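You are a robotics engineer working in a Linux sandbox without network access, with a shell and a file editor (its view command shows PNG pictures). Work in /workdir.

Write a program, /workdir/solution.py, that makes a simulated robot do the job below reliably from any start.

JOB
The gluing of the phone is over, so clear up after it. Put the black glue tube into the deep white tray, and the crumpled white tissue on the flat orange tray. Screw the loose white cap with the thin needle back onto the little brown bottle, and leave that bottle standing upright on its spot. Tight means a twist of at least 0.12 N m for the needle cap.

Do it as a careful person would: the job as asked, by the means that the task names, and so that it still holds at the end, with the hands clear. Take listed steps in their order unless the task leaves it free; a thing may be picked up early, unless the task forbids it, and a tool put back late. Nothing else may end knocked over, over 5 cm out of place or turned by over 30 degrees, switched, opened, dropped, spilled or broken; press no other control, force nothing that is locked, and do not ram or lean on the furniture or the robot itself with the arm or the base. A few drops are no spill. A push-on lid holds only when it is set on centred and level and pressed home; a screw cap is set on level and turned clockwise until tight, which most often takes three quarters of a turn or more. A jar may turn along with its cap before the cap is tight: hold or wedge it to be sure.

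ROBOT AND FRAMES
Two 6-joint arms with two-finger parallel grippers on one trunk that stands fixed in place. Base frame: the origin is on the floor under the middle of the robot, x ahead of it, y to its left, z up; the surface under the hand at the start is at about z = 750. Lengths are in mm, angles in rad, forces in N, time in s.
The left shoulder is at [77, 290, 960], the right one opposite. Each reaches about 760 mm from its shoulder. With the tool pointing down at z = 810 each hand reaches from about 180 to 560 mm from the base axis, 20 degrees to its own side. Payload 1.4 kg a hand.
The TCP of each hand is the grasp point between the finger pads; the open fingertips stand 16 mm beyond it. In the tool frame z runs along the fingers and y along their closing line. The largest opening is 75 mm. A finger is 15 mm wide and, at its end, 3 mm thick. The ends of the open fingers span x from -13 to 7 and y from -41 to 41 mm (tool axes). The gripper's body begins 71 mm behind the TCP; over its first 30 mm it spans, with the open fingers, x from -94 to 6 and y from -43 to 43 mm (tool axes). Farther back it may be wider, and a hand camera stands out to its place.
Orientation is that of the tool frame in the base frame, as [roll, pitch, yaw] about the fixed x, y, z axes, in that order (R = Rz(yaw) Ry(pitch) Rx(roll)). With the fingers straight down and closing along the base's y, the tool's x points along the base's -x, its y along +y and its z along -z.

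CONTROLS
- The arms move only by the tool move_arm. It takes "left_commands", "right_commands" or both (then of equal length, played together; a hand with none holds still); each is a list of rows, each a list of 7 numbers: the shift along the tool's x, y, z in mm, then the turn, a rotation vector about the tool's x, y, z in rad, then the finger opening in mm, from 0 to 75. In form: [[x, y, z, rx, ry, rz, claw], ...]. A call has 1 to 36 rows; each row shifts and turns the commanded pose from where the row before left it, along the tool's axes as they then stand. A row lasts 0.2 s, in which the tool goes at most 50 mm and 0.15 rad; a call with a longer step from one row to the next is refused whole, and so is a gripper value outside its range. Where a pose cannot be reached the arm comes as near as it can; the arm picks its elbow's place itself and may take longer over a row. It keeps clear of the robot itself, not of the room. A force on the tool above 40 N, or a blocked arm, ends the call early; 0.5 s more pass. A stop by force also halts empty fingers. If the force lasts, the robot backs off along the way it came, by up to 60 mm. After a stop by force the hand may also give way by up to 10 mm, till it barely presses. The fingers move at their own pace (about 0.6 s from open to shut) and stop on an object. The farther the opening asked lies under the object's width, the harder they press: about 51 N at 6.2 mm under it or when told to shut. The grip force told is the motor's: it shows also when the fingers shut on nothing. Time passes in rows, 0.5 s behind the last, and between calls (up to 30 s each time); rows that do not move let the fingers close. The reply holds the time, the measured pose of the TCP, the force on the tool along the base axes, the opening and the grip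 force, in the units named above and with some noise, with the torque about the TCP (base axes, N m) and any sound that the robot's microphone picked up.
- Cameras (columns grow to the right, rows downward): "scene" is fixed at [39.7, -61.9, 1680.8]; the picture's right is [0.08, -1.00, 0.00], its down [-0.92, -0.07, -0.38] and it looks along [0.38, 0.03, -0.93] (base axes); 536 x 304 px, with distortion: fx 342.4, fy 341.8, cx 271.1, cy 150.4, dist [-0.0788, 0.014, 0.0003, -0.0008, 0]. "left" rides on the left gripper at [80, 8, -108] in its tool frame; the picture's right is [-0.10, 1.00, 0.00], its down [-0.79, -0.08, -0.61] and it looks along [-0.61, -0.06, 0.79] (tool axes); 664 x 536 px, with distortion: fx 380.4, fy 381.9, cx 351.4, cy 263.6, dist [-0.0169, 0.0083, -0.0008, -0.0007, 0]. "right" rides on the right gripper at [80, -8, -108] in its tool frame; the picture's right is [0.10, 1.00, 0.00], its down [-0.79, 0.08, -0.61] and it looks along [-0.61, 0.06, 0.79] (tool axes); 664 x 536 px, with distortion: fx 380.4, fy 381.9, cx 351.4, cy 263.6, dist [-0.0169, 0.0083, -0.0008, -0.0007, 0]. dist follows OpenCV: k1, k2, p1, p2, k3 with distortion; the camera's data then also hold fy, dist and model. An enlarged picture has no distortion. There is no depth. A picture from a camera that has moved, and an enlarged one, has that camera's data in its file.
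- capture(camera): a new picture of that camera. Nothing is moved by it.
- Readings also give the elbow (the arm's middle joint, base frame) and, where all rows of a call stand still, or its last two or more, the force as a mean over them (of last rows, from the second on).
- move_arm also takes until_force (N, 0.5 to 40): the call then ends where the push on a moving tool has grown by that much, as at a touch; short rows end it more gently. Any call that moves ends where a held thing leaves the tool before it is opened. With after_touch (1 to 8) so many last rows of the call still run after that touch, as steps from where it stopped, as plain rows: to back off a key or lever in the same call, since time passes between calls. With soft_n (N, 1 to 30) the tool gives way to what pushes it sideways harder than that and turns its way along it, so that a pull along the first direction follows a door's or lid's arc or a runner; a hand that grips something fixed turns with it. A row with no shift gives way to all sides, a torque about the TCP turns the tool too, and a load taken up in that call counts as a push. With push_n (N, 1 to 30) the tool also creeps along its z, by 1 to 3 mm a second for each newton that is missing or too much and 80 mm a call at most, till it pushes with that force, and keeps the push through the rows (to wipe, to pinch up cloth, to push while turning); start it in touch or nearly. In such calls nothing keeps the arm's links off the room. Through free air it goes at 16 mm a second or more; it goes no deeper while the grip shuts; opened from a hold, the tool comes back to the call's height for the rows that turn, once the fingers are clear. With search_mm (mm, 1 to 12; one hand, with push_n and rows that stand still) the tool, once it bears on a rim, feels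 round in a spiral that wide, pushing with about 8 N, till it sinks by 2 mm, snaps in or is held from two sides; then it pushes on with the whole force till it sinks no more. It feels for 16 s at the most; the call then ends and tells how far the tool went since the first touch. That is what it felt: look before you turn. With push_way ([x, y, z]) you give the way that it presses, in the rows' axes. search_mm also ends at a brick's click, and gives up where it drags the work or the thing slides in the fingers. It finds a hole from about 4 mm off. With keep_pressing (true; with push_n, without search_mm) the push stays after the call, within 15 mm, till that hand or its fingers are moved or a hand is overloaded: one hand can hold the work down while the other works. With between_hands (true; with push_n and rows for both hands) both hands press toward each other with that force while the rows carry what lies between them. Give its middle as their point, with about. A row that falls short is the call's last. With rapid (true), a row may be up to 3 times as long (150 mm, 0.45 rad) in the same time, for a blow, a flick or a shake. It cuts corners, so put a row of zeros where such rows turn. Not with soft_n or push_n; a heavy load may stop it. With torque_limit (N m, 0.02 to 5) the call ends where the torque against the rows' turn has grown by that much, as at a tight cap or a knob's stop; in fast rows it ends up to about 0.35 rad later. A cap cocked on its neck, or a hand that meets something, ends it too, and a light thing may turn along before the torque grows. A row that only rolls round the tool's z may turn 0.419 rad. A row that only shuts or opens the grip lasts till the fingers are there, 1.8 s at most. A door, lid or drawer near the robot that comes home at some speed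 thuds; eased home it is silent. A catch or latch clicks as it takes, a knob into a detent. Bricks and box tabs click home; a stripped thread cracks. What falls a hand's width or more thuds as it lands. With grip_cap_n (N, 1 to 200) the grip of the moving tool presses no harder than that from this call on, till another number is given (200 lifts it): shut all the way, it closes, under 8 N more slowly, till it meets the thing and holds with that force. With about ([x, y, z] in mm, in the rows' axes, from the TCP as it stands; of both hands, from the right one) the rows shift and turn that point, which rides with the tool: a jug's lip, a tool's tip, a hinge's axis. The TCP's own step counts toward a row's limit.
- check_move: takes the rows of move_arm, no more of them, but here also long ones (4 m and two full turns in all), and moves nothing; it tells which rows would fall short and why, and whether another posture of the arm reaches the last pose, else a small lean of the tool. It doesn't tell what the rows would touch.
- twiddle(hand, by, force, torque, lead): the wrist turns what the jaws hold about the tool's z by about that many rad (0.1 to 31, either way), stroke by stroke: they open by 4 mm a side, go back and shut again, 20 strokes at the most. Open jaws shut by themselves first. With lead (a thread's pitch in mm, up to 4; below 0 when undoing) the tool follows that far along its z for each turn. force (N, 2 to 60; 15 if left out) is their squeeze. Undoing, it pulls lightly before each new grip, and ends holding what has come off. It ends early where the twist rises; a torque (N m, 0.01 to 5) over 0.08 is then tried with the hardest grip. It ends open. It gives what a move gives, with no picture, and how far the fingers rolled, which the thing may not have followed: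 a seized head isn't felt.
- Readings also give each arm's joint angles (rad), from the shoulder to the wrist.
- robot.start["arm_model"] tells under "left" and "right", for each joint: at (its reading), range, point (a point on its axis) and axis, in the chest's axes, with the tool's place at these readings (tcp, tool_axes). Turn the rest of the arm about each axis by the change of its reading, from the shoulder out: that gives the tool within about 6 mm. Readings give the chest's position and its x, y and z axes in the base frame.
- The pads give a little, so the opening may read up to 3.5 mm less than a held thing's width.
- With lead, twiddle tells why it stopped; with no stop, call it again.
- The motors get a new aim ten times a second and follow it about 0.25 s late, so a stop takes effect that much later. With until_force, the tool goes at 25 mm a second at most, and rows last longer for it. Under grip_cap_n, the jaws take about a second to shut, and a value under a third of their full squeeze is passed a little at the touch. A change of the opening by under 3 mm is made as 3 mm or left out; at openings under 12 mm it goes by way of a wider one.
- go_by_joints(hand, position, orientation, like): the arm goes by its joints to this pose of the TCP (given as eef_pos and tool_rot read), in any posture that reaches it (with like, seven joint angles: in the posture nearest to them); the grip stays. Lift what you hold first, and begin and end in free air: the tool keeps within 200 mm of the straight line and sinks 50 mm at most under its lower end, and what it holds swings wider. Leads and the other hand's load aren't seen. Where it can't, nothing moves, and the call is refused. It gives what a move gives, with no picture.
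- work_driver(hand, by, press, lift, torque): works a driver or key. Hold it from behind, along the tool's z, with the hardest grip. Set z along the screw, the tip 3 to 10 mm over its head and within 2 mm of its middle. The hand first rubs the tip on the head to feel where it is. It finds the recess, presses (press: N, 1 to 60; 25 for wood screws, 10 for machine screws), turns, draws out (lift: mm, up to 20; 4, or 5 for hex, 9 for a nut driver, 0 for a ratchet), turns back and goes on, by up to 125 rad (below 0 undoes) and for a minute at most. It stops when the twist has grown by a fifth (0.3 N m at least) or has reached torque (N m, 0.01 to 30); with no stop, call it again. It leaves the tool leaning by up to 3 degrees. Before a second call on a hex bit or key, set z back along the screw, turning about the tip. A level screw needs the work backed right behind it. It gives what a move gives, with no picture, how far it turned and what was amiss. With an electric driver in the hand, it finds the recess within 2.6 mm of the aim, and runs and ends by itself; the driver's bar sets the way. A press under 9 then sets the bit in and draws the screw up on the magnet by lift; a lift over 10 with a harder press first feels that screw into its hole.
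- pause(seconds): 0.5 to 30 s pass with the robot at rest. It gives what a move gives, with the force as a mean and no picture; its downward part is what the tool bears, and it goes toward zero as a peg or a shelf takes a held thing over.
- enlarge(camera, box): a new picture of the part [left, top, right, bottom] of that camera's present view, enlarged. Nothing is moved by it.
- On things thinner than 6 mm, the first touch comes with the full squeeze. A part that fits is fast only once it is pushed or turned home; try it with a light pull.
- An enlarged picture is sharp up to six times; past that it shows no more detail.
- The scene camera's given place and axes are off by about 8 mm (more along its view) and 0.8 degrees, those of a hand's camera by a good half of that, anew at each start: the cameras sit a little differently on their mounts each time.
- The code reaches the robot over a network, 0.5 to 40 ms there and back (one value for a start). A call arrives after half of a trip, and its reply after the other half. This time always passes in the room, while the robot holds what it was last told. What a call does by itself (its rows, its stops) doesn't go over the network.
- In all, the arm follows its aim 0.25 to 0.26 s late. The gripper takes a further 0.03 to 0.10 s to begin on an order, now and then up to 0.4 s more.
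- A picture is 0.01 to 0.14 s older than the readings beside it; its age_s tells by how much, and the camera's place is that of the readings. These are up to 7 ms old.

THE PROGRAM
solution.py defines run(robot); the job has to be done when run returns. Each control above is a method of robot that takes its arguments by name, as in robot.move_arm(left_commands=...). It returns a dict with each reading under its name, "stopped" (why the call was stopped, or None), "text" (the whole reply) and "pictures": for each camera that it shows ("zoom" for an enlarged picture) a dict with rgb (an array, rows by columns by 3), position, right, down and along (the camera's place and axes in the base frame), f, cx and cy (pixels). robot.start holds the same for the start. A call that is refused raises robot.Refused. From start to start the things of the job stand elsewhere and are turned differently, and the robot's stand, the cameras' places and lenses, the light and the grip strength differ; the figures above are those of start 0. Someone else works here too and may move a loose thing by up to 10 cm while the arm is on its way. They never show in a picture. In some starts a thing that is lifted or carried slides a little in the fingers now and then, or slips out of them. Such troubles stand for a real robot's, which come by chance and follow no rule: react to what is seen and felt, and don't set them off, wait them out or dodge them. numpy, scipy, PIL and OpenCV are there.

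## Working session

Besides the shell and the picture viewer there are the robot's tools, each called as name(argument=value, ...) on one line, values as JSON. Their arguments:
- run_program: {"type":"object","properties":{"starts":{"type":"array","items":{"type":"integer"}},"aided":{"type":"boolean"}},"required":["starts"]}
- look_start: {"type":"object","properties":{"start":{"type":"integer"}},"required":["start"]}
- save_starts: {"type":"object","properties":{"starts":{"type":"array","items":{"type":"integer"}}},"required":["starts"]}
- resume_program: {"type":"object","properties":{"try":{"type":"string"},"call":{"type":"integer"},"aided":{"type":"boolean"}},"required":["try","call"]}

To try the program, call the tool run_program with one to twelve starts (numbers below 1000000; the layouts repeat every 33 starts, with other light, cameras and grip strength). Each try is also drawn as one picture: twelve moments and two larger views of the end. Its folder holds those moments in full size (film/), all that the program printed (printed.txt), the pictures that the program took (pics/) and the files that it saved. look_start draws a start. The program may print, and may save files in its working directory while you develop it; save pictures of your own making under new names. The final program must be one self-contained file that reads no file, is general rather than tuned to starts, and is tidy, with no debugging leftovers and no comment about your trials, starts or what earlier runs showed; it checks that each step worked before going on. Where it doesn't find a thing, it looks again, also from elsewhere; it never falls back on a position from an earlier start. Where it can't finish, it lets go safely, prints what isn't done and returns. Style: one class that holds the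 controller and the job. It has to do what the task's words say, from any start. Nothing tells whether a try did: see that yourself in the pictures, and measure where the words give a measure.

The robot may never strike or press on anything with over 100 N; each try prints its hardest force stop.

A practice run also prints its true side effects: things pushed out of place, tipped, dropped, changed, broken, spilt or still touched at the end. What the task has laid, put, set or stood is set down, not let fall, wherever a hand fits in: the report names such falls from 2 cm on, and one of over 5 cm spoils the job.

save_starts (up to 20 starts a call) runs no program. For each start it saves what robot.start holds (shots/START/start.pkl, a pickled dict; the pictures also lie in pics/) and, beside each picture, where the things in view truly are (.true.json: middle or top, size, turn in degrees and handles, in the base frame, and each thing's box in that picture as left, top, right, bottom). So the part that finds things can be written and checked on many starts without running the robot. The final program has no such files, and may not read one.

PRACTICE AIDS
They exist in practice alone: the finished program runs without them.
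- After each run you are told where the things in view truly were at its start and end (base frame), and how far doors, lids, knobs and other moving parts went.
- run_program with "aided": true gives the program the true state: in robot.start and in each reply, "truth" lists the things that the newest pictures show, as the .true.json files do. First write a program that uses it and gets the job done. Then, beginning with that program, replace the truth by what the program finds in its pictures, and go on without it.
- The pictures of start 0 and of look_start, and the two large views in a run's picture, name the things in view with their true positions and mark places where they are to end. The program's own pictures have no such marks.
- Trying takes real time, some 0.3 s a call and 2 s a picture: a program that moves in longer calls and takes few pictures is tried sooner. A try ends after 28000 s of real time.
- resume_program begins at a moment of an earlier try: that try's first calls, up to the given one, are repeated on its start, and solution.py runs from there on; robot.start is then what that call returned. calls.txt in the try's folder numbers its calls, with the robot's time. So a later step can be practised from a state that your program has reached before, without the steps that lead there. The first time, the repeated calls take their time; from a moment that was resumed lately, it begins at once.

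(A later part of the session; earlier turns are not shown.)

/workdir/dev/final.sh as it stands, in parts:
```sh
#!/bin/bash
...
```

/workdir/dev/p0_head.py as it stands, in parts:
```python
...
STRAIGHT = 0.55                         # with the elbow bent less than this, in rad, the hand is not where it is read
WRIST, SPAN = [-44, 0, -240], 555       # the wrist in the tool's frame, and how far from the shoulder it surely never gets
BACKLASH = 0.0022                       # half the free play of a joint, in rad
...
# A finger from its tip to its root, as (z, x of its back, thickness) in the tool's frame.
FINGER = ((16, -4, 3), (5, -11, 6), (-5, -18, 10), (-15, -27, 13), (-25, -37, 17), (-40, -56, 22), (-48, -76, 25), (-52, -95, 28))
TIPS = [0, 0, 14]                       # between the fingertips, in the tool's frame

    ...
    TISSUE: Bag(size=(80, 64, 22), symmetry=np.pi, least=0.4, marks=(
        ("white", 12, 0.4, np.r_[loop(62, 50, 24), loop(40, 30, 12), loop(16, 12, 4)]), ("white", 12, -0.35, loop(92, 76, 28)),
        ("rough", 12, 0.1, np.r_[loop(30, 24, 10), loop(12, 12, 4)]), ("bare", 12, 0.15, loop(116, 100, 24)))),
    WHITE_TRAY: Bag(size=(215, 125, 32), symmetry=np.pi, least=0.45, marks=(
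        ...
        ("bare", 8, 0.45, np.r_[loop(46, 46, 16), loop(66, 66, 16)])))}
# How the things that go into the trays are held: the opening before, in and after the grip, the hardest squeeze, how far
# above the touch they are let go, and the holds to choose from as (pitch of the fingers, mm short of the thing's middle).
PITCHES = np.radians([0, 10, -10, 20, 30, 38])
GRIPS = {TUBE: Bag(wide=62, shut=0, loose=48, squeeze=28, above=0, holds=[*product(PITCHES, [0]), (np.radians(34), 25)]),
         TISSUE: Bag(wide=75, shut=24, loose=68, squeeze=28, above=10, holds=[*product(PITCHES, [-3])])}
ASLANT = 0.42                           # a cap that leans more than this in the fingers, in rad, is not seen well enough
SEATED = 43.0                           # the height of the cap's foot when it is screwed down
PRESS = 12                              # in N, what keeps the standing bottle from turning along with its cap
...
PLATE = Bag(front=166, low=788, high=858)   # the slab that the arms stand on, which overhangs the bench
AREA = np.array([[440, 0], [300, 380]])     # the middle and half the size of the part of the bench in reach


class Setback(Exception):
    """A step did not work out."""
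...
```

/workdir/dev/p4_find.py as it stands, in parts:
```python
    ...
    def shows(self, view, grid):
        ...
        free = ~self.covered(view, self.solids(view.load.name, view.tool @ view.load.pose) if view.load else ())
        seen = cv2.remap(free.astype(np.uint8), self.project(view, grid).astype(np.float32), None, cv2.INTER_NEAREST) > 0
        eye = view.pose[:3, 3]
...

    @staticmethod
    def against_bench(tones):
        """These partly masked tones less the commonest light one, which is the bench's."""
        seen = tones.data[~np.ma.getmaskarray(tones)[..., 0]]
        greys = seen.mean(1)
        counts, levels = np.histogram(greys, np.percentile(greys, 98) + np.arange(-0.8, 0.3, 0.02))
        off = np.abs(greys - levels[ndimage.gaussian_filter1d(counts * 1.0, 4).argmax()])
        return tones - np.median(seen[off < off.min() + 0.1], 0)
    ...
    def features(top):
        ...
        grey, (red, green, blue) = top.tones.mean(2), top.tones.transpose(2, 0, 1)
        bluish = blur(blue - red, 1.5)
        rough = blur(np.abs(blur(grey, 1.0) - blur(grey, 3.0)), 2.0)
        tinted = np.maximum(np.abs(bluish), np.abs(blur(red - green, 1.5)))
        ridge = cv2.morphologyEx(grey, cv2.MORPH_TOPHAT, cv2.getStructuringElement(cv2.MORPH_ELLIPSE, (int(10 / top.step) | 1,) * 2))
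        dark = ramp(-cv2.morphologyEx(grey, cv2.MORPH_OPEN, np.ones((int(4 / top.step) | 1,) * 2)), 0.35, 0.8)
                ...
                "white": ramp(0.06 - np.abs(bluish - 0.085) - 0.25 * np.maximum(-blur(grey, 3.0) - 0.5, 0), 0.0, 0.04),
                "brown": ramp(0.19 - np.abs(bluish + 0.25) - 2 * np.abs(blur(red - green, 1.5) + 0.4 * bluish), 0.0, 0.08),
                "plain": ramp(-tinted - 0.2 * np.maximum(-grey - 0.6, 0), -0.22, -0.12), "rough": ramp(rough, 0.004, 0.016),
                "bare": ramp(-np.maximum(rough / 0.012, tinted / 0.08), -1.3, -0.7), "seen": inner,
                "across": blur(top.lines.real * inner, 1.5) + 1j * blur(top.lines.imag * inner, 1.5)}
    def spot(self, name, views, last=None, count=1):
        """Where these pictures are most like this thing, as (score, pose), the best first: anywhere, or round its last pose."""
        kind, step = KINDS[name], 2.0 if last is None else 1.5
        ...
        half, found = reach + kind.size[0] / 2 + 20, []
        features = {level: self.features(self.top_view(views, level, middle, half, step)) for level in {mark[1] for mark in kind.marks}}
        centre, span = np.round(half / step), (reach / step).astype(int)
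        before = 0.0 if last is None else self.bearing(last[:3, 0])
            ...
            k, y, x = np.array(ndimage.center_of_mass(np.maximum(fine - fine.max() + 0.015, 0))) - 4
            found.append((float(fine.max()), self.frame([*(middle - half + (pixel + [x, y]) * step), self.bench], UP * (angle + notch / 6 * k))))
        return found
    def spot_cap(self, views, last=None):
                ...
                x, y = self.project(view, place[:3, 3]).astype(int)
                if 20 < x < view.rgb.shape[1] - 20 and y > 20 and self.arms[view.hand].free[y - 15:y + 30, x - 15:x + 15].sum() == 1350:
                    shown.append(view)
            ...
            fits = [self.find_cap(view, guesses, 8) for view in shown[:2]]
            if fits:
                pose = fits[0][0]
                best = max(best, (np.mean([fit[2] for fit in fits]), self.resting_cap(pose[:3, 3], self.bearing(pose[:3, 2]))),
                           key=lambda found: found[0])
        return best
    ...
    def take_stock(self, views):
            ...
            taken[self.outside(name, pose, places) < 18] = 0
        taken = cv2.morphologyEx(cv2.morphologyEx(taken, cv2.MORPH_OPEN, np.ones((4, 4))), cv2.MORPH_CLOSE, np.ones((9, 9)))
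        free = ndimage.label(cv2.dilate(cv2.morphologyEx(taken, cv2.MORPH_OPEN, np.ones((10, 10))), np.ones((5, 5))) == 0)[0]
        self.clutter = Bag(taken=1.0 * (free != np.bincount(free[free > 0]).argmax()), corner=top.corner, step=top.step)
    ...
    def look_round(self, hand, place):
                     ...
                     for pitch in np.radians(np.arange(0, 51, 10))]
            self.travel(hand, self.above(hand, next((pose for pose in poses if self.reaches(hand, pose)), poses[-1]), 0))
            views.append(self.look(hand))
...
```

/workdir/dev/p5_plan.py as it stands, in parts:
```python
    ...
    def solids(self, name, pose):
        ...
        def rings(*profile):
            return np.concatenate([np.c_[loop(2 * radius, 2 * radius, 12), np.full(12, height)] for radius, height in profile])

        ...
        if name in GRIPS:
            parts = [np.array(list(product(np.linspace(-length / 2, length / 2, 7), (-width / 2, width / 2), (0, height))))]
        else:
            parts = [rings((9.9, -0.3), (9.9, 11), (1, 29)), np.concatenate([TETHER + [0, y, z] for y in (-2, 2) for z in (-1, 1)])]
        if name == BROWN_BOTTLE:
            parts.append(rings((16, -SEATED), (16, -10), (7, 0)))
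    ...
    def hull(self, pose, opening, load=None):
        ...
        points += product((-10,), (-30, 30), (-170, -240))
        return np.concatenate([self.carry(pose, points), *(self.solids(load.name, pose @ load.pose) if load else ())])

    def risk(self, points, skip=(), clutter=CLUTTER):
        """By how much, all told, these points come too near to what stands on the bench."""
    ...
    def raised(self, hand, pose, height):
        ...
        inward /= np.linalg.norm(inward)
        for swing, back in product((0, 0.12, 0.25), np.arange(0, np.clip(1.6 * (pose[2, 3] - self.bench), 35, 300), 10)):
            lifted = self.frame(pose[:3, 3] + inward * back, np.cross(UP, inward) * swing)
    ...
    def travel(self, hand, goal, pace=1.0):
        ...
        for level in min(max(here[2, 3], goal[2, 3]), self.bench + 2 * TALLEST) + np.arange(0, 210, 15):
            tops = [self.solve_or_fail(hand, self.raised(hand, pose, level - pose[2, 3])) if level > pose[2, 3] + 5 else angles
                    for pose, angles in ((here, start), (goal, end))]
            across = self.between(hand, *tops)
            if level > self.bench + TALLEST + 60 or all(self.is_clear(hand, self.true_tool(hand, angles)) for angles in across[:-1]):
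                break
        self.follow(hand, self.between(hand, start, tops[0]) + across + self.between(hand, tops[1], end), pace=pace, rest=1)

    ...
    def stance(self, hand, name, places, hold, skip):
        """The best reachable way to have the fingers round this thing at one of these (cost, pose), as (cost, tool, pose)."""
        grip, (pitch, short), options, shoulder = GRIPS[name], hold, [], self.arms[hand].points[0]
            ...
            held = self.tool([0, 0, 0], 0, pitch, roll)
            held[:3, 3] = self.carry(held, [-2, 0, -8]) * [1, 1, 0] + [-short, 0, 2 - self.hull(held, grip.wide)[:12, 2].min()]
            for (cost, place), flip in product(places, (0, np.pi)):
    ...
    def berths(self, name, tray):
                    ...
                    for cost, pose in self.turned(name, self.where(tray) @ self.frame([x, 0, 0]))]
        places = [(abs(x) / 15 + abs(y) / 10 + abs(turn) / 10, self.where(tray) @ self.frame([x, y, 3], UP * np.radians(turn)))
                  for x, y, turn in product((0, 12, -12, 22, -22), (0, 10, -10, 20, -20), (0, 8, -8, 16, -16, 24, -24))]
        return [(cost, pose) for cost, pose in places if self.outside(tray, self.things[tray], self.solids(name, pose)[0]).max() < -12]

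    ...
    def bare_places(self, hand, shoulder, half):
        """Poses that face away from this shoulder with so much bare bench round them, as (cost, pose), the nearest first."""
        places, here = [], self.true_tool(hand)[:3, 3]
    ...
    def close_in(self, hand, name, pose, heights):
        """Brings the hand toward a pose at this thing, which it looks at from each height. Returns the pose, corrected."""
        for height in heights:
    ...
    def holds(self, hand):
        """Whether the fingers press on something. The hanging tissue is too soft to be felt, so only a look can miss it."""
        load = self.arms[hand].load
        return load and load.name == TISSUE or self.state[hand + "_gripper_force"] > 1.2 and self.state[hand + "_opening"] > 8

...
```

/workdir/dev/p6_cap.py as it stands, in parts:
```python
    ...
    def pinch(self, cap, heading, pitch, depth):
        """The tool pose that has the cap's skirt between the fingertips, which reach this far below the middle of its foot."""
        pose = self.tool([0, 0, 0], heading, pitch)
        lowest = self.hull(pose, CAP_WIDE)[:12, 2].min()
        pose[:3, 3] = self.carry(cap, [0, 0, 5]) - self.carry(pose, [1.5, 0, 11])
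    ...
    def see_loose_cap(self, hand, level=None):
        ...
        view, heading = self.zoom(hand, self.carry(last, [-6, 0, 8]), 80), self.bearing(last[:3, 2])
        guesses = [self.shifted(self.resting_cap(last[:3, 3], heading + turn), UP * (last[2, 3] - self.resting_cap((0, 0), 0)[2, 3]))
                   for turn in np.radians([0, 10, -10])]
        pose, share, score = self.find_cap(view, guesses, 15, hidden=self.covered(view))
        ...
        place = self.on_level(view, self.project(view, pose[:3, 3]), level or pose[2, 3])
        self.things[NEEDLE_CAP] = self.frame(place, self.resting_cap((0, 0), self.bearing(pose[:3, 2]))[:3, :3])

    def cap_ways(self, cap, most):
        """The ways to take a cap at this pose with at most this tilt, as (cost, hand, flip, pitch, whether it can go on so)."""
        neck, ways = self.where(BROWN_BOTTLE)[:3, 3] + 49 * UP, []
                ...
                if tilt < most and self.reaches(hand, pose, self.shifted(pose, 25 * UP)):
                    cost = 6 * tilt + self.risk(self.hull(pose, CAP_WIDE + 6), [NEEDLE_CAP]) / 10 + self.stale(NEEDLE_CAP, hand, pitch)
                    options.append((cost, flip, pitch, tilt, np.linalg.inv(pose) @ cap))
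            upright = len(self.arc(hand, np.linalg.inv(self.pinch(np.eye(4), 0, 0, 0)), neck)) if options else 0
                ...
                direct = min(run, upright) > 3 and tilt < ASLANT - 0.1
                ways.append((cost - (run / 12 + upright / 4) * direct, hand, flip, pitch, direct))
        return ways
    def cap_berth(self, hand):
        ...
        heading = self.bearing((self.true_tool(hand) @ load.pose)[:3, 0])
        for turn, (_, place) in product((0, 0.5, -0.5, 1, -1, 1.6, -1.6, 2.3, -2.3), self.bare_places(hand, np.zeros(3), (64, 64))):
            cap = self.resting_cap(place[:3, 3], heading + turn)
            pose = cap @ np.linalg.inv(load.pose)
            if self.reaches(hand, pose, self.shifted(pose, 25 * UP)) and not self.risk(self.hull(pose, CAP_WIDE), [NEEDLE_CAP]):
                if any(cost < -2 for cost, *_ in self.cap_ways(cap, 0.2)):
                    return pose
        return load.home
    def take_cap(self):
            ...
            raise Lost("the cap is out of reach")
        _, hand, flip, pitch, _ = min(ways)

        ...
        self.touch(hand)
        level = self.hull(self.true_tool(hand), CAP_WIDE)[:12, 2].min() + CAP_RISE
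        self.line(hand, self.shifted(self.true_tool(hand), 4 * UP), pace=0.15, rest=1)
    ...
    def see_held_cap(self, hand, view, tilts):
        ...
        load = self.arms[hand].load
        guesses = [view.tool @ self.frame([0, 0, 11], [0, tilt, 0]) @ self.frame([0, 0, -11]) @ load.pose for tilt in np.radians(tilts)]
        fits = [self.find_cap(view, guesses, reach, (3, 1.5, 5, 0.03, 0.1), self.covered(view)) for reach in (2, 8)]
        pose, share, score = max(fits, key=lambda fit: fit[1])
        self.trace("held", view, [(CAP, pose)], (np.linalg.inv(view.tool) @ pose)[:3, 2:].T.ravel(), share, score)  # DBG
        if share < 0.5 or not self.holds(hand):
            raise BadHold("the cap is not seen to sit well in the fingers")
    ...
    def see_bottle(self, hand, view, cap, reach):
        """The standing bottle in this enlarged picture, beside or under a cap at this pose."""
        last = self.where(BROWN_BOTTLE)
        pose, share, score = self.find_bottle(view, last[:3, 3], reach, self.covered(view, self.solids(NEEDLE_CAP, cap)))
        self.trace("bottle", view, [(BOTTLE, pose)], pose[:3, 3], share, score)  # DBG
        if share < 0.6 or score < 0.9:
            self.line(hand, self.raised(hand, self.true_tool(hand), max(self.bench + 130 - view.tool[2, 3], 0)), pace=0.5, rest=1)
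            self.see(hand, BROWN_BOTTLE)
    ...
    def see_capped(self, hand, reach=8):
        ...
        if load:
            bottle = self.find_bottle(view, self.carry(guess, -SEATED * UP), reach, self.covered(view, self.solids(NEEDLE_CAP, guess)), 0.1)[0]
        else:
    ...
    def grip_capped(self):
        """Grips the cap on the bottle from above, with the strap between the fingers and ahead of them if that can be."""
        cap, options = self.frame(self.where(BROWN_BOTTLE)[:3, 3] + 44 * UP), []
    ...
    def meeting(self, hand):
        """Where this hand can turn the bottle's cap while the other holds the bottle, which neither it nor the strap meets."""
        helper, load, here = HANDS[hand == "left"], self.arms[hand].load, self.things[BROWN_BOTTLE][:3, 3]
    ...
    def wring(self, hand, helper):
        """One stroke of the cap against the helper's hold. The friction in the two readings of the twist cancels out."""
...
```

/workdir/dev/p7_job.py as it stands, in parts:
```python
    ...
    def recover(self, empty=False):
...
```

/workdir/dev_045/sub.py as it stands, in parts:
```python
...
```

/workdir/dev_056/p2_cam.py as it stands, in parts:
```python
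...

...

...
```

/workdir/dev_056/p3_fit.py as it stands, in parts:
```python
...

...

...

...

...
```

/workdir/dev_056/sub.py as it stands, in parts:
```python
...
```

```bash
cd /workdir; cp solution.py /tmp/before.py; cat > /tmp/ed.py <<'EOF'
exec(open('/workdir/dev/sub.py').read())
sub('p0_head.py',
('''WRIST, SPAN = [-44, 0, -240], 555       # the wrist in the tool's frame, and how far from the shoulder it surely never gets''',
'''WRIST = [-44, 0, -240]                  # the wrist in the tool's frame
SPAN = 555                              # the wrist surely never gets farther than this from the shoulder'''),
('''(-25, -37, 17), (-40, -56, 22),''','''(-25, -37, 17),
          (-40, -56, 22),'''),
('''loop(16, 12, 4)]), ("white", 12, -0.35''','''loop(16, 12, 4)]),
        ("white", 12, -0.35'''),
('''# How the things that go into the trays are held: the opening before, in and after the grip, the hardest squeeze, how far
# above the touch they are let go, and the holds to choose from as (pitch of the fingers, mm short of the thing's middle).
PITCHES = np.radians([0, 10, -10, 20, 30, 38])
GRIPS = {TUBE: Bag(wide=62, shut=0, loose=48, squeeze=28, above=0, holds=[*product(PITCHES, [0]), (np.radians(34), 25)]),''',
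'''PITCHES = np.radians([0, 10, -10, 20, 30, 38])
# How the things that go into the trays are held: the opening before, in and after the grip, the hardest squeeze, how
# far the hand eases up after the touch, and the holds to choose from as (pitch of the fingers, mm short of the middle).
GRIPS = {TUBE: Bag(wide=62, shut=0, loose=48, squeeze=28, above=0,
                   holds=[*product(PITCHES, [0]), (np.radians(34), 25)]),'''),
('''# a cap that leans more than this in the fingers, in rad, is not seen well enough''','''# a cap that leans more than this in the fingers, in rad, is poorly seen'''))
sub('p1_geom.py',
('''        middles = np.array([points[1:3].mean(0), points[2:4].mean(0), points[4], points[5], self.carry(pose, [-44, 0, -95])])''',
'''        middles = np.array([points[1:3].mean(0), points[2:4].mean(0), *points[4:], self.carry(pose, [-44, 0, -95])])'''),
('''"""Plays the postures to their end. A soft load that only sags is taken for a lost one, so that stop is checked."""''',
'''"""Plays the postures to their end. A soft load that only sags is told as lost, so that stop is checked."""'''),
('''"""Corrects for the joints' friction and sag until the downward fingers are at the pose, or in the end near it."""''',
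'''"""Corrects for friction and sag until the downward fingers are at the pose, or in the end near it."""'''))
sub('p2_cam.py',
('''        lens = np.array([[picture["f"], 0, picture["cx"]], [0, picture.get("fy", picture["f"]), picture["cy"]], [0, 0, 1]])''',
'''        fx, fy = picture["f"], picture.get("fy", picture["f"])
        lens = np.array([[fx, 0, picture["cx"]], [0, fy, picture["cy"]], [0, 0, 1]])'''),
('''            maps = cv2.initUndistortRectifyMap(lens, np.array(picture["dist"]), None, lens, rgb.shape[1::-1], cv2.CV_32FC1)''',
'''            size = rgb.shape[1::-1]
            maps = cv2.initUndistortRectifyMap(lens, np.array(picture["dist"]), None, lens, size, cv2.CV_32FC1)'''),
('''            fill = cv2.warpPerspective(part.rgb, view.lens @ np.linalg.inv(part.lens), burnt.shape[::-1], borderValue=(255,) * 3)''',
'''            onto = view.lens @ np.linalg.inv(part.lens)
            fill = cv2.warpPerspective(part.rgb, onto, burnt.shape[::-1], borderValue=(255,) * 3)'''),
('''        return np.concatenate([pixels, np.ones_like(pixels[..., :1])], -1) @ np.linalg.inv(view.lens).T @ view.pose[:3, :3].T''',
'''        pixels = np.concatenate([pixels, np.ones_like(pixels[..., :1])], -1)
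        return pixels @ np.linalg.inv(view.lens).T @ view.pose[:3, :3].T'''),
('''            spots.append(((pixels - view.lens[:2, 2]) / np.diag(view.lens)[:2], marks, self.on_level(view, pixels, BENCH + 20)))''',
'''            slopes = (pixels - view.lens[:2, 2]) / np.diag(view.lens)[:2]
            spots.append((slopes, marks, self.on_level(view, pixels, BENCH + 20)))'''),
('''                pairs = np.array([(best.queryIdx, best.trainIdx) for best, second in matcher.knnMatch(marks, others, k=2)
''','''                matches = matcher.knnMatch(marks, others, k=2)
                pairs = np.array([(best.queryIdx, best.trainIdx) for best, second in matches
'''),
('''                agree = cv2.findEssentialMat(here[pairs[:, 0]], there[pairs[:, 1]], np.eye(3), cv2.RANSAC, 0.999, 0.003)[1]''',
'''                ends = here[pairs[:, 0]], there[pairs[:, 1]]
                agree = cv2.findEssentialMat(*ends, np.eye(3), cv2.RANSAC, 0.999, 0.003)[1]'''),
('''        spread = np.array(([0.02, 0.005, 0.005, 0.03, 0.03, 0.04, 4, 4, 7] + [0.005] * 3) * 2 + [0.0013] * 6 * len(views))''',
'''        of_arm = [0.02, 0.005, 0.005, 0.03, 0.03, 0.04] + [4, 4, 7] + [0.005] * 3
        spread = np.array(of_arm * 2 + [0.0013] * 6 * len(views))'''),
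('''        points = per_spot(poses[which, :3, 3] + rays * (BENCH + 20 - poses[which, 2, 3:]) / np.minimum(rays[:, 2:], -0.1))
        points /= np.bincount(spot)[:, None]''',
'''        depths = (BENCH + 20 - poses[which, 2, 3:]) / np.minimum(rays[:, 2:], -0.1)
        points = per_spot(poses[which, :3, 3] + rays * depths) / np.bincount(spot)[:, None]'''),
('''            by_point = np.stack([(errors(poses, points + nudge) - error) / 0.01 * weight for nudge in np.eye(3) * 0.01], -1)''',
'''            by_point = np.stack([(errors(poses, points + nudge) - error) / 0.01 * weight
                                 for nudge in np.eye(3) * 0.01], -1)'''),
('''            slope = flat.T @ error.ravel() + by_tip.T @ tips + values / spread - np.einsum("pik,pk->i", link @ inverse, pull)''',
'''            slope = flat.T @ error.ravel() + by_tip.T @ tips + values / spread
            slope -= np.einsum("pik,pk->i", link @ inverse, pull)'''),
('''        self.bench = float(np.clip(np.percentile([BENCH, *heights[np.abs(heights - BENCH) < 22]], 17), BENCH - 12, BENCH + 4))''',
'''        lowest = np.percentile([BENCH, *heights[np.abs(heights - BENCH) < 22]], 17)
        self.bench = float(np.clip(lowest, BENCH - 12, BENCH + 4))'''))
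sub('p3_fit.py',
('''"""Points (in the thing's frame) on the visible edges of a round thing, and the edges' normals in the picture."""''',
'''"""Points (in its frame) on the visible edges of a round thing, and the edges' normals in the picture."""'''),
('''                slope = np.stack([(gaps(change + nudge) - gap) / 1e-3 for nudge in np.diag(spread) * 1e-3], 1) * weight[:, None]
                change = change - spread * np.linalg.solve(slope.T @ slope + np.eye(5), slope.T @ (gap * weight) + change / spread)''',
'''                slope = np.stack([(gaps(change + nudge) - gap) / 1e-3 * weight for nudge in np.diag(spread) * 1e-3], 1)
                pull = slope.T @ (gap * weight) + change / spread
                change = change - spread * np.linalg.solve(slope.T @ slope + np.eye(5), pull)'''),
('''"""Slides sets of pixels over their feature maps together. Returns the weighted sum of their means for each shift."""''',
'''"""Slides sets of pixels over their feature maps together: the weighted sum of their means for each shift."""'''),
('''        slopes = [np.linalg.norm(right * np.cos(a) + down * np.sin(a), axis=2) for a in np.arange(6, dtype=np.float32) * np.pi / 6]''',
'''        slopes = [np.linalg.norm(right * np.cos(angle) + down * np.sin(angle), axis=2)
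                  for angle in np.arange(6, dtype=np.float32) * np.pi / 6]'''),
('''        grey, blue = tones.mean(2), cv2.GaussianBlur(tones[..., 2] + tones[..., 1] - 2 * tones[..., 0], (0, 0), max(0.5 * scale, 0.8))''',
'''        grey = tones.mean(2)
        blue = cv2.GaussianBlur(tones[..., 2] + tones[..., 1] - 2 * tones[..., 0], (0, 0), max(0.5 * scale, 0.8))'''),
('''np.outer([30.5, 32], UP)), (1, strap, TETHER))''','''np.outer([30.5, 32], UP)),
                 (1, strap, TETHER))'''),
('''                terms = [(weight, image, self.project(small, self.carry(pose, points))) for weight, image, points in marks]
                pose, score = self.slid(small, pose, terms + self.edge_terms(small, CAP, pose, edges), int(span * scale))''',
'''                terms = [(weight, image, self.project(small, self.carry(pose, points)))
                         for weight, image, points in marks] + self.edge_terms(small, CAP, pose, edges)
                pose, score = self.slid(small, pose, terms, int(span * scale))'''),
('''            body = self.project(small, self.carry(pose, [[x, y, z] for x in (-8, 8) for y in (-8, 8) for z in (5, 15, 25, 35)]))
            pose, score = self.slid(small, pose, self.edge_terms(small, BOTTLE, pose, edges) + [(1, brown, body)], int(span * scale))''',
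'''            body = self.project(small, self.carry(pose, list(product((-8, 8), (-8, 8), (5, 15, 25, 35)))))
            terms = self.edge_terms(small, BOTTLE, pose, edges) + [(1, brown, body)]
            pose, score = self.slid(small, pose, terms, int(span * scale))'''))
sub('p4_find.py',
('''        seen = cv2.remap(free.astype(np.uint8), self.project(view, grid).astype(np.float32), None, cv2.INTER_NEAREST) > 0''',
'''        pixels = self.project(view, grid).astype(np.float32)
        seen = cv2.remap(free.astype(np.uint8), pixels, None, cv2.INTER_NEAREST) > 0'''),
('''        ridge = cv2.morphologyEx(grey, cv2.MORPH_TOPHAT, cv2.getStructuringElement(cv2.MORPH_ELLIPSE, (int(10 / top.step) | 1,) * 2))''',
'''        disc = cv2.getStructuringElement(cv2.MORPH_ELLIPSE, (int(10 / top.step) | 1,) * 2)
        ridge = cv2.morphologyEx(grey, cv2.MORPH_TOPHAT, disc)'''),
('''        bluish = blur(blue - red, 1.5)
''','''        bluish, reddish = blur(blue - red, 1.5), blur(red - green, 1.5)
'''),
('''np.abs(blur(red - green, 1.5)))''','''np.abs(reddish))'''),
('''np.abs(blur(red - green, 1.5) + 0.4 * bluish)''','''np.abs(reddish + 0.4 * bluish)'''),
('''-0.22, -0.12), "rough": ramp(rough, 0.004, 0.016),''','''-0.22, -0.12),
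                "rough": ramp(rough, 0.004, 0.016),'''),
('''"""Where these pictures are most like this thing, as (score, pose), the best first: anywhere, or round its last pose."""''',
'''"""Where the pictures are most like a thing, anywhere or round its last pose, as (score, pose), best first."""'''),
('''half, step)) for level in {mark[1] for mark in kind.marks}}''','''half, step))
                    for level in {mark[1] for mark in kind.marks}}'''),
('''            found.append((float(fine.max()), self.frame([*(middle - half + (pixel + [x, y]) * step), self.bench], UP * (angle + notch / 6 * k))))''',
'''            place = middle - half + (pixel + [x, y]) * step
            found.append((float(fine.max()), self.frame([*place, self.bench], UP * (angle + notch / 6 * k))))'''),
('''                if 20 < x < view.rgb.shape[1] - 20 and y > 20 and self.arms[view.hand].free[y - 15:y + 30, x - 15:x + 15].sum() == 1350:''',
'''                free = self.arms[view.hand].free
                if 20 < x < free.shape[1] - 20 and 20 < y <= len(free) - 30 and free[y - 15:y + 30, x - 15:x + 15].all():'''),
('''            if fits:
                pose = fits[0][0]
                best = max(best, (np.mean([fit[2] for fit in fits]), self.resting_cap(pose[:3, 3], self.bearing(pose[:3, 2]))),
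                           key=lambda found: found[0])''',
'''            if fits:
                pose, score = fits[0][0], np.mean([fit[2] for fit in fits])
                if score > best[0]:
                    best = score, self.resting_cap(pose[:3, 3], self.bearing(pose[:3, 2]))'''),
('''        taken = cv2.morphologyEx(cv2.morphologyEx(taken, cv2.MORPH_OPEN, np.ones((4, 4))), cv2.MORPH_CLOSE, np.ones((9, 9)))
        free = ndimage.label(cv2.dilate(cv2.morphologyEx(taken, cv2.MORPH_OPEN, np.ones((10, 10))), np.ones((5, 5))) == 0)[0]''',
'''        for operation, size in (cv2.MORPH_OPEN, 4), (cv2.MORPH_CLOSE, 9), (cv2.MORPH_OPEN, 10), (cv2.MORPH_DILATE, 5):
            taken = cv2.morphologyEx(taken, operation, np.ones((size, size)))
        free = ndimage.label(taken == 0)[0]'''),
('''            self.travel(hand, self.above(hand, next((pose for pose in poses if self.reaches(hand, pose)), poses[-1]), 0))''',
'''            steepest = next((pose for pose in poses if self.reaches(hand, pose)), poses[-1])
            self.travel(hand, self.above(hand, steepest, 0))'''))
sub('p5_plan.py',
('''np.concatenate([np.c_[loop(2 * radius, 2 * radius, 12), np.full(12, height)] for radius, height in profile])''',
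'''np.concatenate([np.c_[radius * loop(2, 2, 12), np.full(12, z)] for radius, z in profile])'''),
('''            parts = [np.array(list(product(np.linspace(-length / 2, length / 2, 7), (-width / 2, width / 2), (0, height))))]''',
'''            parts = [list(product(np.linspace(-length / 2, length / 2, 7), (-width / 2, width / 2), (0, height)))]'''),
('''            parts = [rings((9.9, -0.3), (9.9, 11), (1, 29)), np.concatenate(''','''            parts = [rings((9.9, -0.3), (9.9, 11), (1, 29)),
                     np.concatenate('''),
('''        for swing, back in product((0, 0.12, 0.25), np.arange(0, np.clip(1.6 * (pose[2, 3] - self.bench), 35, 300), 10)):''',
'''        farthest = np.clip(1.6 * (pose[2, 3] - self.bench), 35, 300)
        for swing, back in product((0, 0.12, 0.25), np.arange(0, farthest, 10)):'''),
('''level - pose[2, 3])) if level > pose[2, 3] + 5 else angles
                    for pose, angles''','''level - pose[2, 3]))
                    if level > pose[2, 3] + 5 else angles for pose, angles'''),
('''            if level > self.bench + TALLEST + 60 or all(self.is_clear(hand, self.true_tool(hand, angles)) for angles in across[:-1]):
                break
        self.follow(hand, self.between(hand, start, tops[0]) + across + self.between(hand, tops[1], end), pace=pace, rest=1)''',
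'''            passed = (self.true_tool(hand, angles) for angles in across[:-1])
            if level > self.bench + TALLEST + 60 or all(self.is_clear(hand, pose) for pose in passed):
                break
        postures = self.between(hand, start, tops[0]) + across + self.between(hand, tops[1], end)
        self.follow(hand, postures, pace=pace, rest=1)'''),
('''"""The best reachable way to have the fingers round this thing at one of these (cost, pose), as (cost, tool, pose)."""''',
'''"""The best way to have the fingers round this thing at one of these (cost, pose), as (cost, tool, pose)."""'''),
('''            held[:3, 3] = self.carry(held, [-2, 0, -8]) * [1, 1, 0] + [-short, 0, 2 - self.hull(held, grip.wide)[:12, 2].min()]''',
'''            held[:3, 3] = self.carry(held, [-2, 0, -8]) * [1, 1, 0] + [-short, 0, 2 - self.lowest(held, grip.wide)]'''),
('''    def risk(self, points''','''    def lowest(self, pose, opening):
        """The height of the lowest point of the fingertips."""
        return self.hull(pose, opening)[:12, 2].min()

    def risk(self, points'''),
('''        places = [(abs(x) / 15 + abs(y) / 10 + abs(turn) / 10, self.where(tray) @ self.frame([x, y, 3], UP * np.radians(turn)))
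                  for x, y, turn in product((0, 12, -12, 22, -22), (0, 10, -10, 20, -20), (0, 8, -8, 16, -16, 24, -24))]
        return [(cost, pose) for cost, pose in places if self.outside(tray, self.things[tray], self.solids(name, pose)[0]).max() < -12]''',
'''        places = []
        for x, y, turn in product((0, 12, -12, 22, -22), (0, 10, -10, 20, -20), (0, 8, -8, 16, -16, 24, -24)):
            pose = self.where(tray) @ self.frame([x, y, 3], UP * np.radians(turn))
            if self.outside(tray, self.where(tray), self.solids(name, pose)[0]).max() < -12:
                places.append((abs(x) / 15 + abs(y) / 10 + abs(turn) / 10, pose))
        return places'''),
('''"""Poses that face away from this shoulder with so much bare bench round them, as (cost, pose), the nearest first."""''',
'''"""Poses that face away from this shoulder with so much bare bench round them, as (cost, pose), near to far."""'''),
('''"""Brings the hand toward a pose at this thing, which it looks at from each height. Returns the pose, corrected."""''',
'''"""Nears a pose at this thing and looks at it from each height. Returns the pose, corrected."""'''),
('''"""Whether the fingers press on something. The hanging tissue is too soft to be felt, so only a look can miss it."""''',
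'''"""Whether the fingers press on something. The tissue is too soft to be felt, so only a look can miss it."""'''),
('''        return load and load.name == TISSUE or self.state[hand + "_gripper_force"] > 1.2 and self.state[hand + "_opening"] > 8''',
'''        pressing = self.state[hand + "_gripper_force"] > 1.2 and self.state[hand + "_opening"] > 8
        return pressing or (load is not None and load.name == TISSUE)'''))
sub('p6_cap.py',
('''"""The tool pose that has the cap's skirt between the fingertips, which reach this far below the middle of its foot."""''',
'''"""The tool pose that has the cap's skirt between the fingertips, which reach this far below its foot."""'''),
('''lowest = self.hull(pose, CAP_WIDE)[:12, 2].min()''','''lowest = self.lowest(pose, CAP_WIDE)'''),
('''self.hull(self.true_tool(hand), CAP_WIDE)[:12, 2].min()''','''self.lowest(self.true_tool(hand), CAP_WIDE)'''),
('''        guesses = [self.shifted(self.resting_cap(last[:3, 3], heading + turn), UP * (last[2, 3] - self.resting_cap((0, 0), 0)[2, 3]))
                   for turn in np.radians([0, 10, -10])]''',
'''        guesses = [self.frame(last[:3, 3], self.leaning(heading + turn)) for turn in np.radians([0, 10, -10])]'''),
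('''self.frame(place, self.resting_cap((0, 0), self.bearing(pose[:3, 2]))[:3, :3])''','''self.frame(place, self.leaning(self.bearing(pose[:3, 2])))'''),
('''"""The ways to take a cap at this pose with at most this tilt, as (cost, hand, flip, pitch, whether it can go on so)."""''',
'''"""The ways to take a cap at this pose with at most this tilt in the fingers, as (cost, hand, flip, pitch)."""'''),
('''                    cost = 6 * tilt + self.risk(self.hull(pose, CAP_WIDE + 6), [NEEDLE_CAP]) / 10 + self.stale(NEEDLE_CAP, hand, pitch)
''','''                    risk = self.risk(self.hull(pose, CAP_WIDE + 6), [NEEDLE_CAP])
                    cost = 6 * tilt + risk / 10 + self.stale(NEEDLE_CAP, hand, pitch)
'''),
('''hand, flip, pitch, direct))''','''hand, flip, pitch))'''),
('''_, hand, flip, pitch, _ = min(ways)''','''_, hand, flip, pitch = min(ways)'''),
('''        for turn, (_, place) in product((0, 0.5, -0.5, 1, -1, 1.6, -1.6, 2.3, -2.3), self.bare_places(hand, np.zeros(3), (64, 64))):''',
'''        places = self.bare_places(hand, np.zeros(3), (64, 64))
        for turn, (_, place) in product((0, 0.5, -0.5, 1, -1, 1.6, -1.6, 2.3, -2.3), places):'''),
('''            if self.reaches(hand, pose, self.shifted(pose, 25 * UP)) and not self.risk(self.hull(pose, CAP_WIDE), [NEEDLE_CAP]):
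                if any(cost < -2 for cost, *_ in self.cap_ways(cap, 0.2)):
                    return pose''',
'''            if (self.reaches(hand, pose, self.shifted(pose, 25 * UP))
                    and not self.risk(self.hull(pose, CAP_WIDE), [NEEDLE_CAP])
                    and any(cost < -2 for cost, *_ in self.cap_ways(cap, 0.2))):
                return pose'''),
('''@ load.pose for tilt in np.radians(tilts)]''','''@ load.pose
                   for tilt in np.radians(tilts)]'''),
('''        pose, share, score = self.find_bottle(view, last[:3, 3], reach, self.covered(view, self.solids(NEEDLE_CAP, cap)))''',
'''        pose, share, score = self.find_bottle(view, last[:3, 3], reach, hidden)'''),
('''        last = self.where(BROWN_BOTTLE)
        pose, share''','''        last, hidden = self.where(BROWN_BOTTLE), self.covered(view, self.solids(NEEDLE_CAP, cap))
        pose, share'''),
('''            self.line(hand, self.raised(hand, self.true_tool(hand), max(self.bench + 130 - view.tool[2, 3], 0)), pace=0.5, rest=1)''',
'''            rise = max(self.bench + 130 - view.tool[2, 3], 0)
            self.line(hand, self.raised(hand, self.true_tool(hand), rise), pace=0.5, rest=1)'''),
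('''            bottle = self.find_bottle(view, self.carry(guess, -SEATED * UP), reach, self.covered(view, self.solids(NEEDLE_CAP, guess)), 0.1)[0]''',
'''            hidden = self.covered(view, self.solids(NEEDLE_CAP, guess))
            bottle = self.find_bottle(view, self.carry(guess, -SEATED * UP), reach, hidden, 0.1)[0]'''),
('''"""Grips the cap on the bottle from above, with the strap between the fingers and ahead of them if that can be."""''',
'''"""Grips the cap on the bottle from above, with the strap between the fingers, and ahead if that can be."""'''),
('''"""Where this hand can turn the bottle's cap while the other holds the bottle, which neither it nor the strap meets."""''',
'''"""Where this hand can turn the cap while the other one, clear of it and of the strap, holds the bottle."""'''),
('''"""One stroke of the cap against the helper's hold. The friction in the two readings of the twist cancels out."""''',
'''"""One stroke of the cap against the helper's hold. Friction cancels out of the two readings of the twist."""'''))
sub('p3_fit.py',('''    def resting_cap(self, place, heading):
        turn = Rotation.from_euler("ZY", [heading, CAP_LEAN]).as_matrix()
        return self.frame([place[0], place[1], self.bench + CAP_RISE], turn)''',
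'''    @staticmethod
    def leaning(heading):
        """The turn of a loose cap that leans along this heading."""
        return Rotation.from_euler("ZY", [heading, CAP_LEAN]).as_matrix()

    def resting_cap(self, place, heading):
        return self.frame([place[0], place[1], self.bench + CAP_RISE], self.leaning(heading))'''))
sub('p7_job.py',
('''"""After a setback: notes what has slipped out and clears the hands, also of their loads if asked or a thing is lost."""''',
'''"""Notes what has slipped out and clears the hands, also of their loads if asked or a survey is due."""'''),
('''                    self.lay(hand, self.cap_berth(hand) if arm.load.name == NEEDLE_CAP and not self.lost else arm.load.home)''',
'''                    anew = arm.load.name == NEEDLE_CAP and not self.lost
                    self.lay(hand, self.cap_berth(hand) if anew else arm.load.home)'''),
('''"""Repeats a step until it tells that it is done. After every third setback it starts afresh with empty hands."""''',
'''"""Repeats a step until it tells that it is done. Every third try starts afresh with empty hands."""'''))
EOF
python3 /tmp/ed.py; dev/final.sh; awk 'length>120 {print NR": "length": "$0}' solution.py; python3 -c "import ast;ast.parse(open('/workdir/solution.py').read())"; cat dev/off.py | head -40; cat an61.py; cat an42.py
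```

```text
917: 121:                 if 20 < x < free.shape[1] - 20 and 20 < y <= len(free) - 30 and free[y - 15:y + 30, x - 15:x + 15].all():
import glob, json, os, sys
src=''.join(open(f).read() for f in sorted(glob.glob('/workdir/dev/p?_*.py')))+open('/workdir/dev/dbg.py').read()
exec(compile(src,'main','exec'))
def offline(start, path=None):
    if not os.path.exists(f'/workdir/shots/{start}/start.pkl'): st=pickle.load(open(os.path.dirname(path)+'/start.pkl','rb'))
    else: st=pickle.load(open(f'/workdir/shots/{start}/start.pkl','rb'))
    c=ClearUp(Bag(start=st))
    if path: load_cal(c,path)
    return c
def load_views(path):
    vs=[Bag(**d) for d in pickle.load(open(path,'rb'))[0]]
    for v in vs: v.rgb=cv2.imdecode(v.rgb,1); v.load=getattr(v,'load',None)
    return vs
def load_pic(c,h,f):
    p=json.load(open(f[:-4]+'.json')); p['rgb']=cv2.imread(f)[...,::-1]
    T=c.camera_reading(p)@np.linalg.inv(c.arms[h].given_mount)
    c.state[h+'_eef_pos']=T[:3,3]; c.state[h+'_tool_rot']=Rotation.from_matrix(T[:3,:3]).as_euler('xyz')
    return c.view_of(h,p)
TN=dict(zip(NAMES,('black glue tube','crumpled tissue','white tray','silicone parts tray','needle cap','needle bottle')))
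LAY=pickle.load(open('/workdir/layouts.pkl','rb'))
def where(s,n):
    x=LAY[s%33][TN[n]]; return np.array((x.get('centre') or x['top'])[:2]),x.get('yaw',0)
OFF=True
def recal(run):
    s=int(run.split('start')[1]); f=f'/workdir/runs/{run}/survey.pkl'; c=offline(s) if s<33 else offline(s,f); vs=load_views(f)
    for a in c.arms.values(): a.offsets=np.zeros(6); a.mount=a.given_mount
    for v in vs: v.tool=c.true_tool(v.hand,v.angles); v.pose=v.tool@c.arms[v.hand].mount
    c.calibrate(vs); return s,c,vs
def burn(vs,gain,cast=1.0):
    out=[]
    for v in vs:
        w=Bag(**vars(v)); b=np.percentile(v.rgb[:260].reshape(-1,3),75,axis=0)
        w.rgb=np.clip(v.rgb*(255*gain/b[1]*np.array([cast**.5,1,cast**-.5])*np.array([b[1]/b[0],1,b[1]/b[2]])),0,255).astype(np.uint8); out.append(w)
    return out
exec(open('/workdir/dev/off.py').read())
# all finders on saved surveys: best-true score, error and best false score
for run in sys.argv[1:]:
    s=int(run.split('start')[1]); f=f'runs/{run}/survey.pkl'; c=offline(s,f); vs=load_views(f); c.bench=pickle.load(open(f,'rb'))[2]
    out=[]
    for name in NAMES[:5]:
        w=where(s,name if name!=BROWN_BOTTLE else NEEDLE_CAP)[0]; r=c.spot(name,vs,None,4)
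        near=[x for x in r if np.linalg.norm(x[1][:2,3]-w)<35]; far=[x for x in r if np.linalg.norm(x[1][:2,3]-w)>=45]
        out.append('%s %.2f/%.2f %s'%(name[:6],near[0][0] if near else -9,far[0][0] if far else -9,(near[0][1][:2,3]-w).round().astype(int) if near else ''))
    sc,p=c.spot_cap(vs); out.append('cap %.2f %s'%(sc,(p[:2,3]-where(s,BROWN_BOTTLE)[0]).round().astype(int)))
    print(run[4:],' | '.join(out),flush=True)
exec(open('/workdir/dev/off.py').read())
def load(run,snap):
    s=int(run.split('start')[1]); c=offline(s,f'runs/{run}/survey.pkl')
    f=f'runs/{run}/{snap}.pkl'
    _,arms,c.bench,c.things,more=pickle.load(open(f,'rb')); vars(c).update(more)
    for h in HANDS: vars(c.arms[h]).update(arms[h])
    c.clutter=pickle.load(open(f'runs/{run}/clutter.pkl','rb')); return c,load_views(f)
if __name__=='__main__':
  for run in sys.argv[1:]:
    c,vs=load(run,'survey'); print(run); c.take_stock(vs); print([round(x[0],2) for x in c.spot(TUBE,vs,None,3)])
    for n,tr_ in ((TUBE,WHITE_TRAY),(TISSUE,ORANGE_TRAY)):
        t=time.time(); r=c.route(n,tr_,c.things[n]); w=r or c.first_leg(n); c.trace('pick',*w[1:]); 
        if r: c.trace('put',c.berthing(w[1],n,tr_,w[2]))
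        else:
            c.true_tool0=c.true_tool; c.true_tool=lambda h,a=None: w[3] if a is None else c.true_tool0(h,a); c.arms[w[1]].load=Bag(name=n)
            y=c.relay(w[1],n,tr_,w[2]); c.trace('relay',y); c.true_tool=c.true_tool0; c.arms[w[1]].load=None
            if y: w=c.route(n,tr_,y[2]); c.trace('pick',*w[1:]); print(w[2]); c.trace('put',c.berthing(w[1],n,tr_,w[2]))
        print('  %.1fs'%(time.time()-t))
    c.things[TUBE]=c.things[WHITE_TRAY]; c.things[TISSUE]=c.things[ORANGE_TRAY]
    t=time.time(); cap=c.things[NEEDLE_CAP]; w=min(c.cap_ways(cap,.9)); print(w); h=w[1]
    if not w[4]:
        pose=c.pinch(cap,c.bearing(cap[:3,2])+w[2],w[3],-1.2); c.arms[h].load=Bag(name=NEEDLE_CAP,pose=np.linalg.inv(pose)@cap,home=pose)
        c.true_tool0=c.true_tool; c.true_tool=lambda h,a=None: pose if a is None else c.true_tool0(h,a)
        p=c.cap_berth(h); c.trace('pick',h,0,p); print(min(c.cap_ways(p@c.arms[h].load.pose,.9)))
    print('  %.1fs'%(time.time()-t))
```

```bash
cd /workdir; cat > /tmp/ed.py <<'EOF'
exec(open('/workdir/dev/sub.py').read())
sub('p4_find.py',('''                free = self.arms[view.hand].free
                if 20 < x < free.shape[1] - 20 and 20 < y <= len(free) - 30 and free[y - 15:y + 30, x - 15:x + 15].all():''',
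'''                free, (rows, columns) = self.arms[view.hand].free, view.rgb.shape[:2]
                if 20 < x < columns - 20 and 20 < y <= rows - 30 and free[y - 15:y + 30, x - 15:x + 15].all():'''))
EOF
python3 /tmp/ed.py; dev/final.sh
cat > /tmp/eq.py <<'EOF'
import pickle, numpy as np, cv2, sys, time
from types import SimpleNamespace as Bag
res=[]
for f in ('/tmp/before.py','/workdir/solution.py'):
    g={}; exec(open(f).read(),g); out=[]
    for run in ('057_start7','054_start55'):
        d=f'/workdir/runs/{run}/'; c=g['ClearUp'](Bag(start=pickle.load(open(d+'start.pkl','rb'))))
        vs=[Bag(**x) for x in pickle.load(open(d+'survey.pkl','rb'))[0]]
        for v in vs:
            v.rgb=cv2.imdecode(v.rgb,1); v.tool=c.true_tool(v.hand,v.angles); v.pose=v.tool@c.arms[v.hand].mount
        cv2.setRNGSeed(0); c.calibrate(vs); c.take_stock(vs)
        out+= [c.bench,*c.arms['left'].offsets,c.clutter.taken.sum()]+[x for p in c.things.values() for x in p.ravel()]
        w=c.route(g['TUBE'],g['WHITE_TRAY'],c.things[g['TUBE']]) or c.first_leg(g['TUBE']); out+=[w[0],*w[3].ravel()]
        w=min(c.cap_ways(c.things[g['NEEDLE_CAP']],.9)); out+=[w[0],w[2],w[3]]
    res.append(np.array(out,float))
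print(len(res[0]),np.abs(res[0]-res[1]).max())
EOF
python3 /tmp/eq.py
cat > /tmp/unused.py <<'EOF'
import ast,re
src=open('/workdir/solution.py').read(); t=ast.parse(src)
for n in ast.walk(t):
    if isinstance(n,ast.FunctionDef):
        if len(re.findall(r'\b'+n.name+r'\b',src))<2: print('unused def',n.name)
        st={x.id for x in ast.walk(n) if isinstance(x,ast.Name) and isinstance(x.ctx,ast.Store)}|{a.arg for a in n.args.args}
        ld={x.id for x in ast.walk(n) if isinstance(x,ast.Name) and isinstance(x.ctx,ast.Load)}
        if st-ld-{'_'}: print(n.name,st-ld-{'_'})
for n in t.body:
    if isinstance(n,ast.Assign):
        for x in ast.walk(n):
            if isinstance(x,ast.Name) and isinstance(x.ctx,ast.Store) and len(re.findall(r'\b'+x.id+r'\b',src))<2: print('unused const',x.id)
L=src.split('\n')
for i,l in enumerate(L):
    if re.match(r'    (def |@|# ----)',l) and L[i-1].strip() and not L[i-1].strip().startswith(('@','class')): print('no blank before',i+1,l)
    if l!=l.rstrip(): print('trailing',i+1)
    if i>2 and not l and not L[i-1] and i+1<len(L) and L[i+1].startswith(' '): print('double blank',i+1)
EOF
python3 /tmp/unused.py; grep -n -i -E "trace|dbg|truth|pickle|open\(" solution.py; tail -12 solution.py
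```

```text
248 1.5758132576593198e-09
unused def __init__
scale {'self'}
see_held_cap {'score'}
no blank before 801     # ---------------------------------------------------------------- finding things from above
                 "the cap is not tight on the standing bottle": (self.cap_bottle,)}
        ready, undone = self.persist(self.prepare, tries=3), []
        for words, step in steps.items():
            if not (ready and self.persist(self.attend, *step)):
                undone.append(words)
                ready = ready and self.persist(self.clear_hands, tries=3)
        self.persist(self.retire, tries=3)
        print("Not done: " + "; ".join(undone) if undone else "Done.")


def run(robot):
    ClearUp(robot).work()
```

```bash
cd /workdir; cat > /tmp/ed.py <<'EOF'
exec(open('/workdir/dev/sub.py').read())
sub('p3_fit.py',('''    def scale(self, view, point):''','''    @staticmethod
    def scale(view, point):'''))
s=open('/workdir/dev/p3_fit.py').read().rstrip('\n')+'\n\n'; open('/workdir/dev/p3_fit.py','w').write(s)
sub('p6_cap.py',('''        pose, share, score = max(fits, key=lambda fit: fit[1])''','''        pose, share, _ = max(fits, key=lambda fit: fit[1])'''),
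('''T.ravel(), share, score)  # DBG
        if share < 0.5 or not''','''T.ravel(), share, _)  # DBG
        if share < 0.5 or not'''))
sub('p7_job.py',('''            except (Setback, self.robot.Refused) as setback:''','''            except (Setback, self.robot.Refused, *SENSELESS) as setback:'''))
sub('p0_head.py',('''class Setback(Exception):''','''SENSELESS = (ValueError, IndexError, cv2.error)     # what is raised by a picture that makes no sense


class Setback(Exception):'''),('''in reach


SENSELESS''','''in reach
SENSELESS'''))
EOF
python3 /tmp/ed.py; dev/final.sh; python3 /tmp/unused.py; awk 'length>120' solution.py; python3 /tmp/eq.py; sed -n 100,140p solution.py; cp solution.py final_v1.py
```

```text
unused def __init__
248 1.5758132576593198e-09
# far the hand eases up after the touch, and the holds to choose from as (pitch of the fingers, mm short of the middle).
GRIPS = {TUBE: Bag(wide=62, shut=0, loose=48, squeeze=28, above=0,
                   holds=[*product(PITCHES, [0]), (np.radians(34), 25)]),
         TISSUE: Bag(wide=75, shut=24, loose=68, squeeze=28, above=10, holds=[*product(PITCHES, [-3])])}
ASLANT = 0.42                           # a cap that leans more than this in the fingers, in rad, is poorly seen
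SEATED = 43.0                           # the height of the cap's foot when it is screwed down
PRESS = 12                              # in N, what keeps the standing bottle from turning along with its cap
TWIST = 0.25                            # in N m, twice what the cap needs
WRING = 1.05                            # how far one hand turns the cap, in rad, before the other grips the bottle anew
CAP_WIDE = 44                           # the opening with which the fingers go round the loose cap
MARGIN = 8                              # kept from everything that stands on the bench
CLUTTER = 90                            # the height taken for things that are not known
TALLEST = 125                           # the height at which they are passed over
PLATE = Bag(front=166, low=788, high=858)   # the slab that the arms stand on, which overhangs the bench
AREA = np.array([[440, 0], [300, 380]])     # the middle and half the size of the part of the bench in reach
SENSELESS = (ValueError, IndexError, cv2.error)     # what is raised by a picture that makes no sense


class Setback(Exception):
    """A step did not work out."""


class Lost(Setback):
    """Things are not as they were seen, so that a new survey is due."""


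class BadHold(Setback):
    """What a hand holds has to be laid down and taken anew."""


class ClearUp:
    def __init__(self, robot):
        self.robot = robot
        self.state = dict(robot.start)
        self.bench = BENCH
        self.things = {}
        self.clutter = None
        self.lost = False               # whether a new survey is due
        self.fallen = set()             # what has slipped out and not been set down since
        self.tried = Counter()          # how often each way of taking a thing has been tried
        self.strap = 0.0                # the way that the strap points once the cap is on
```

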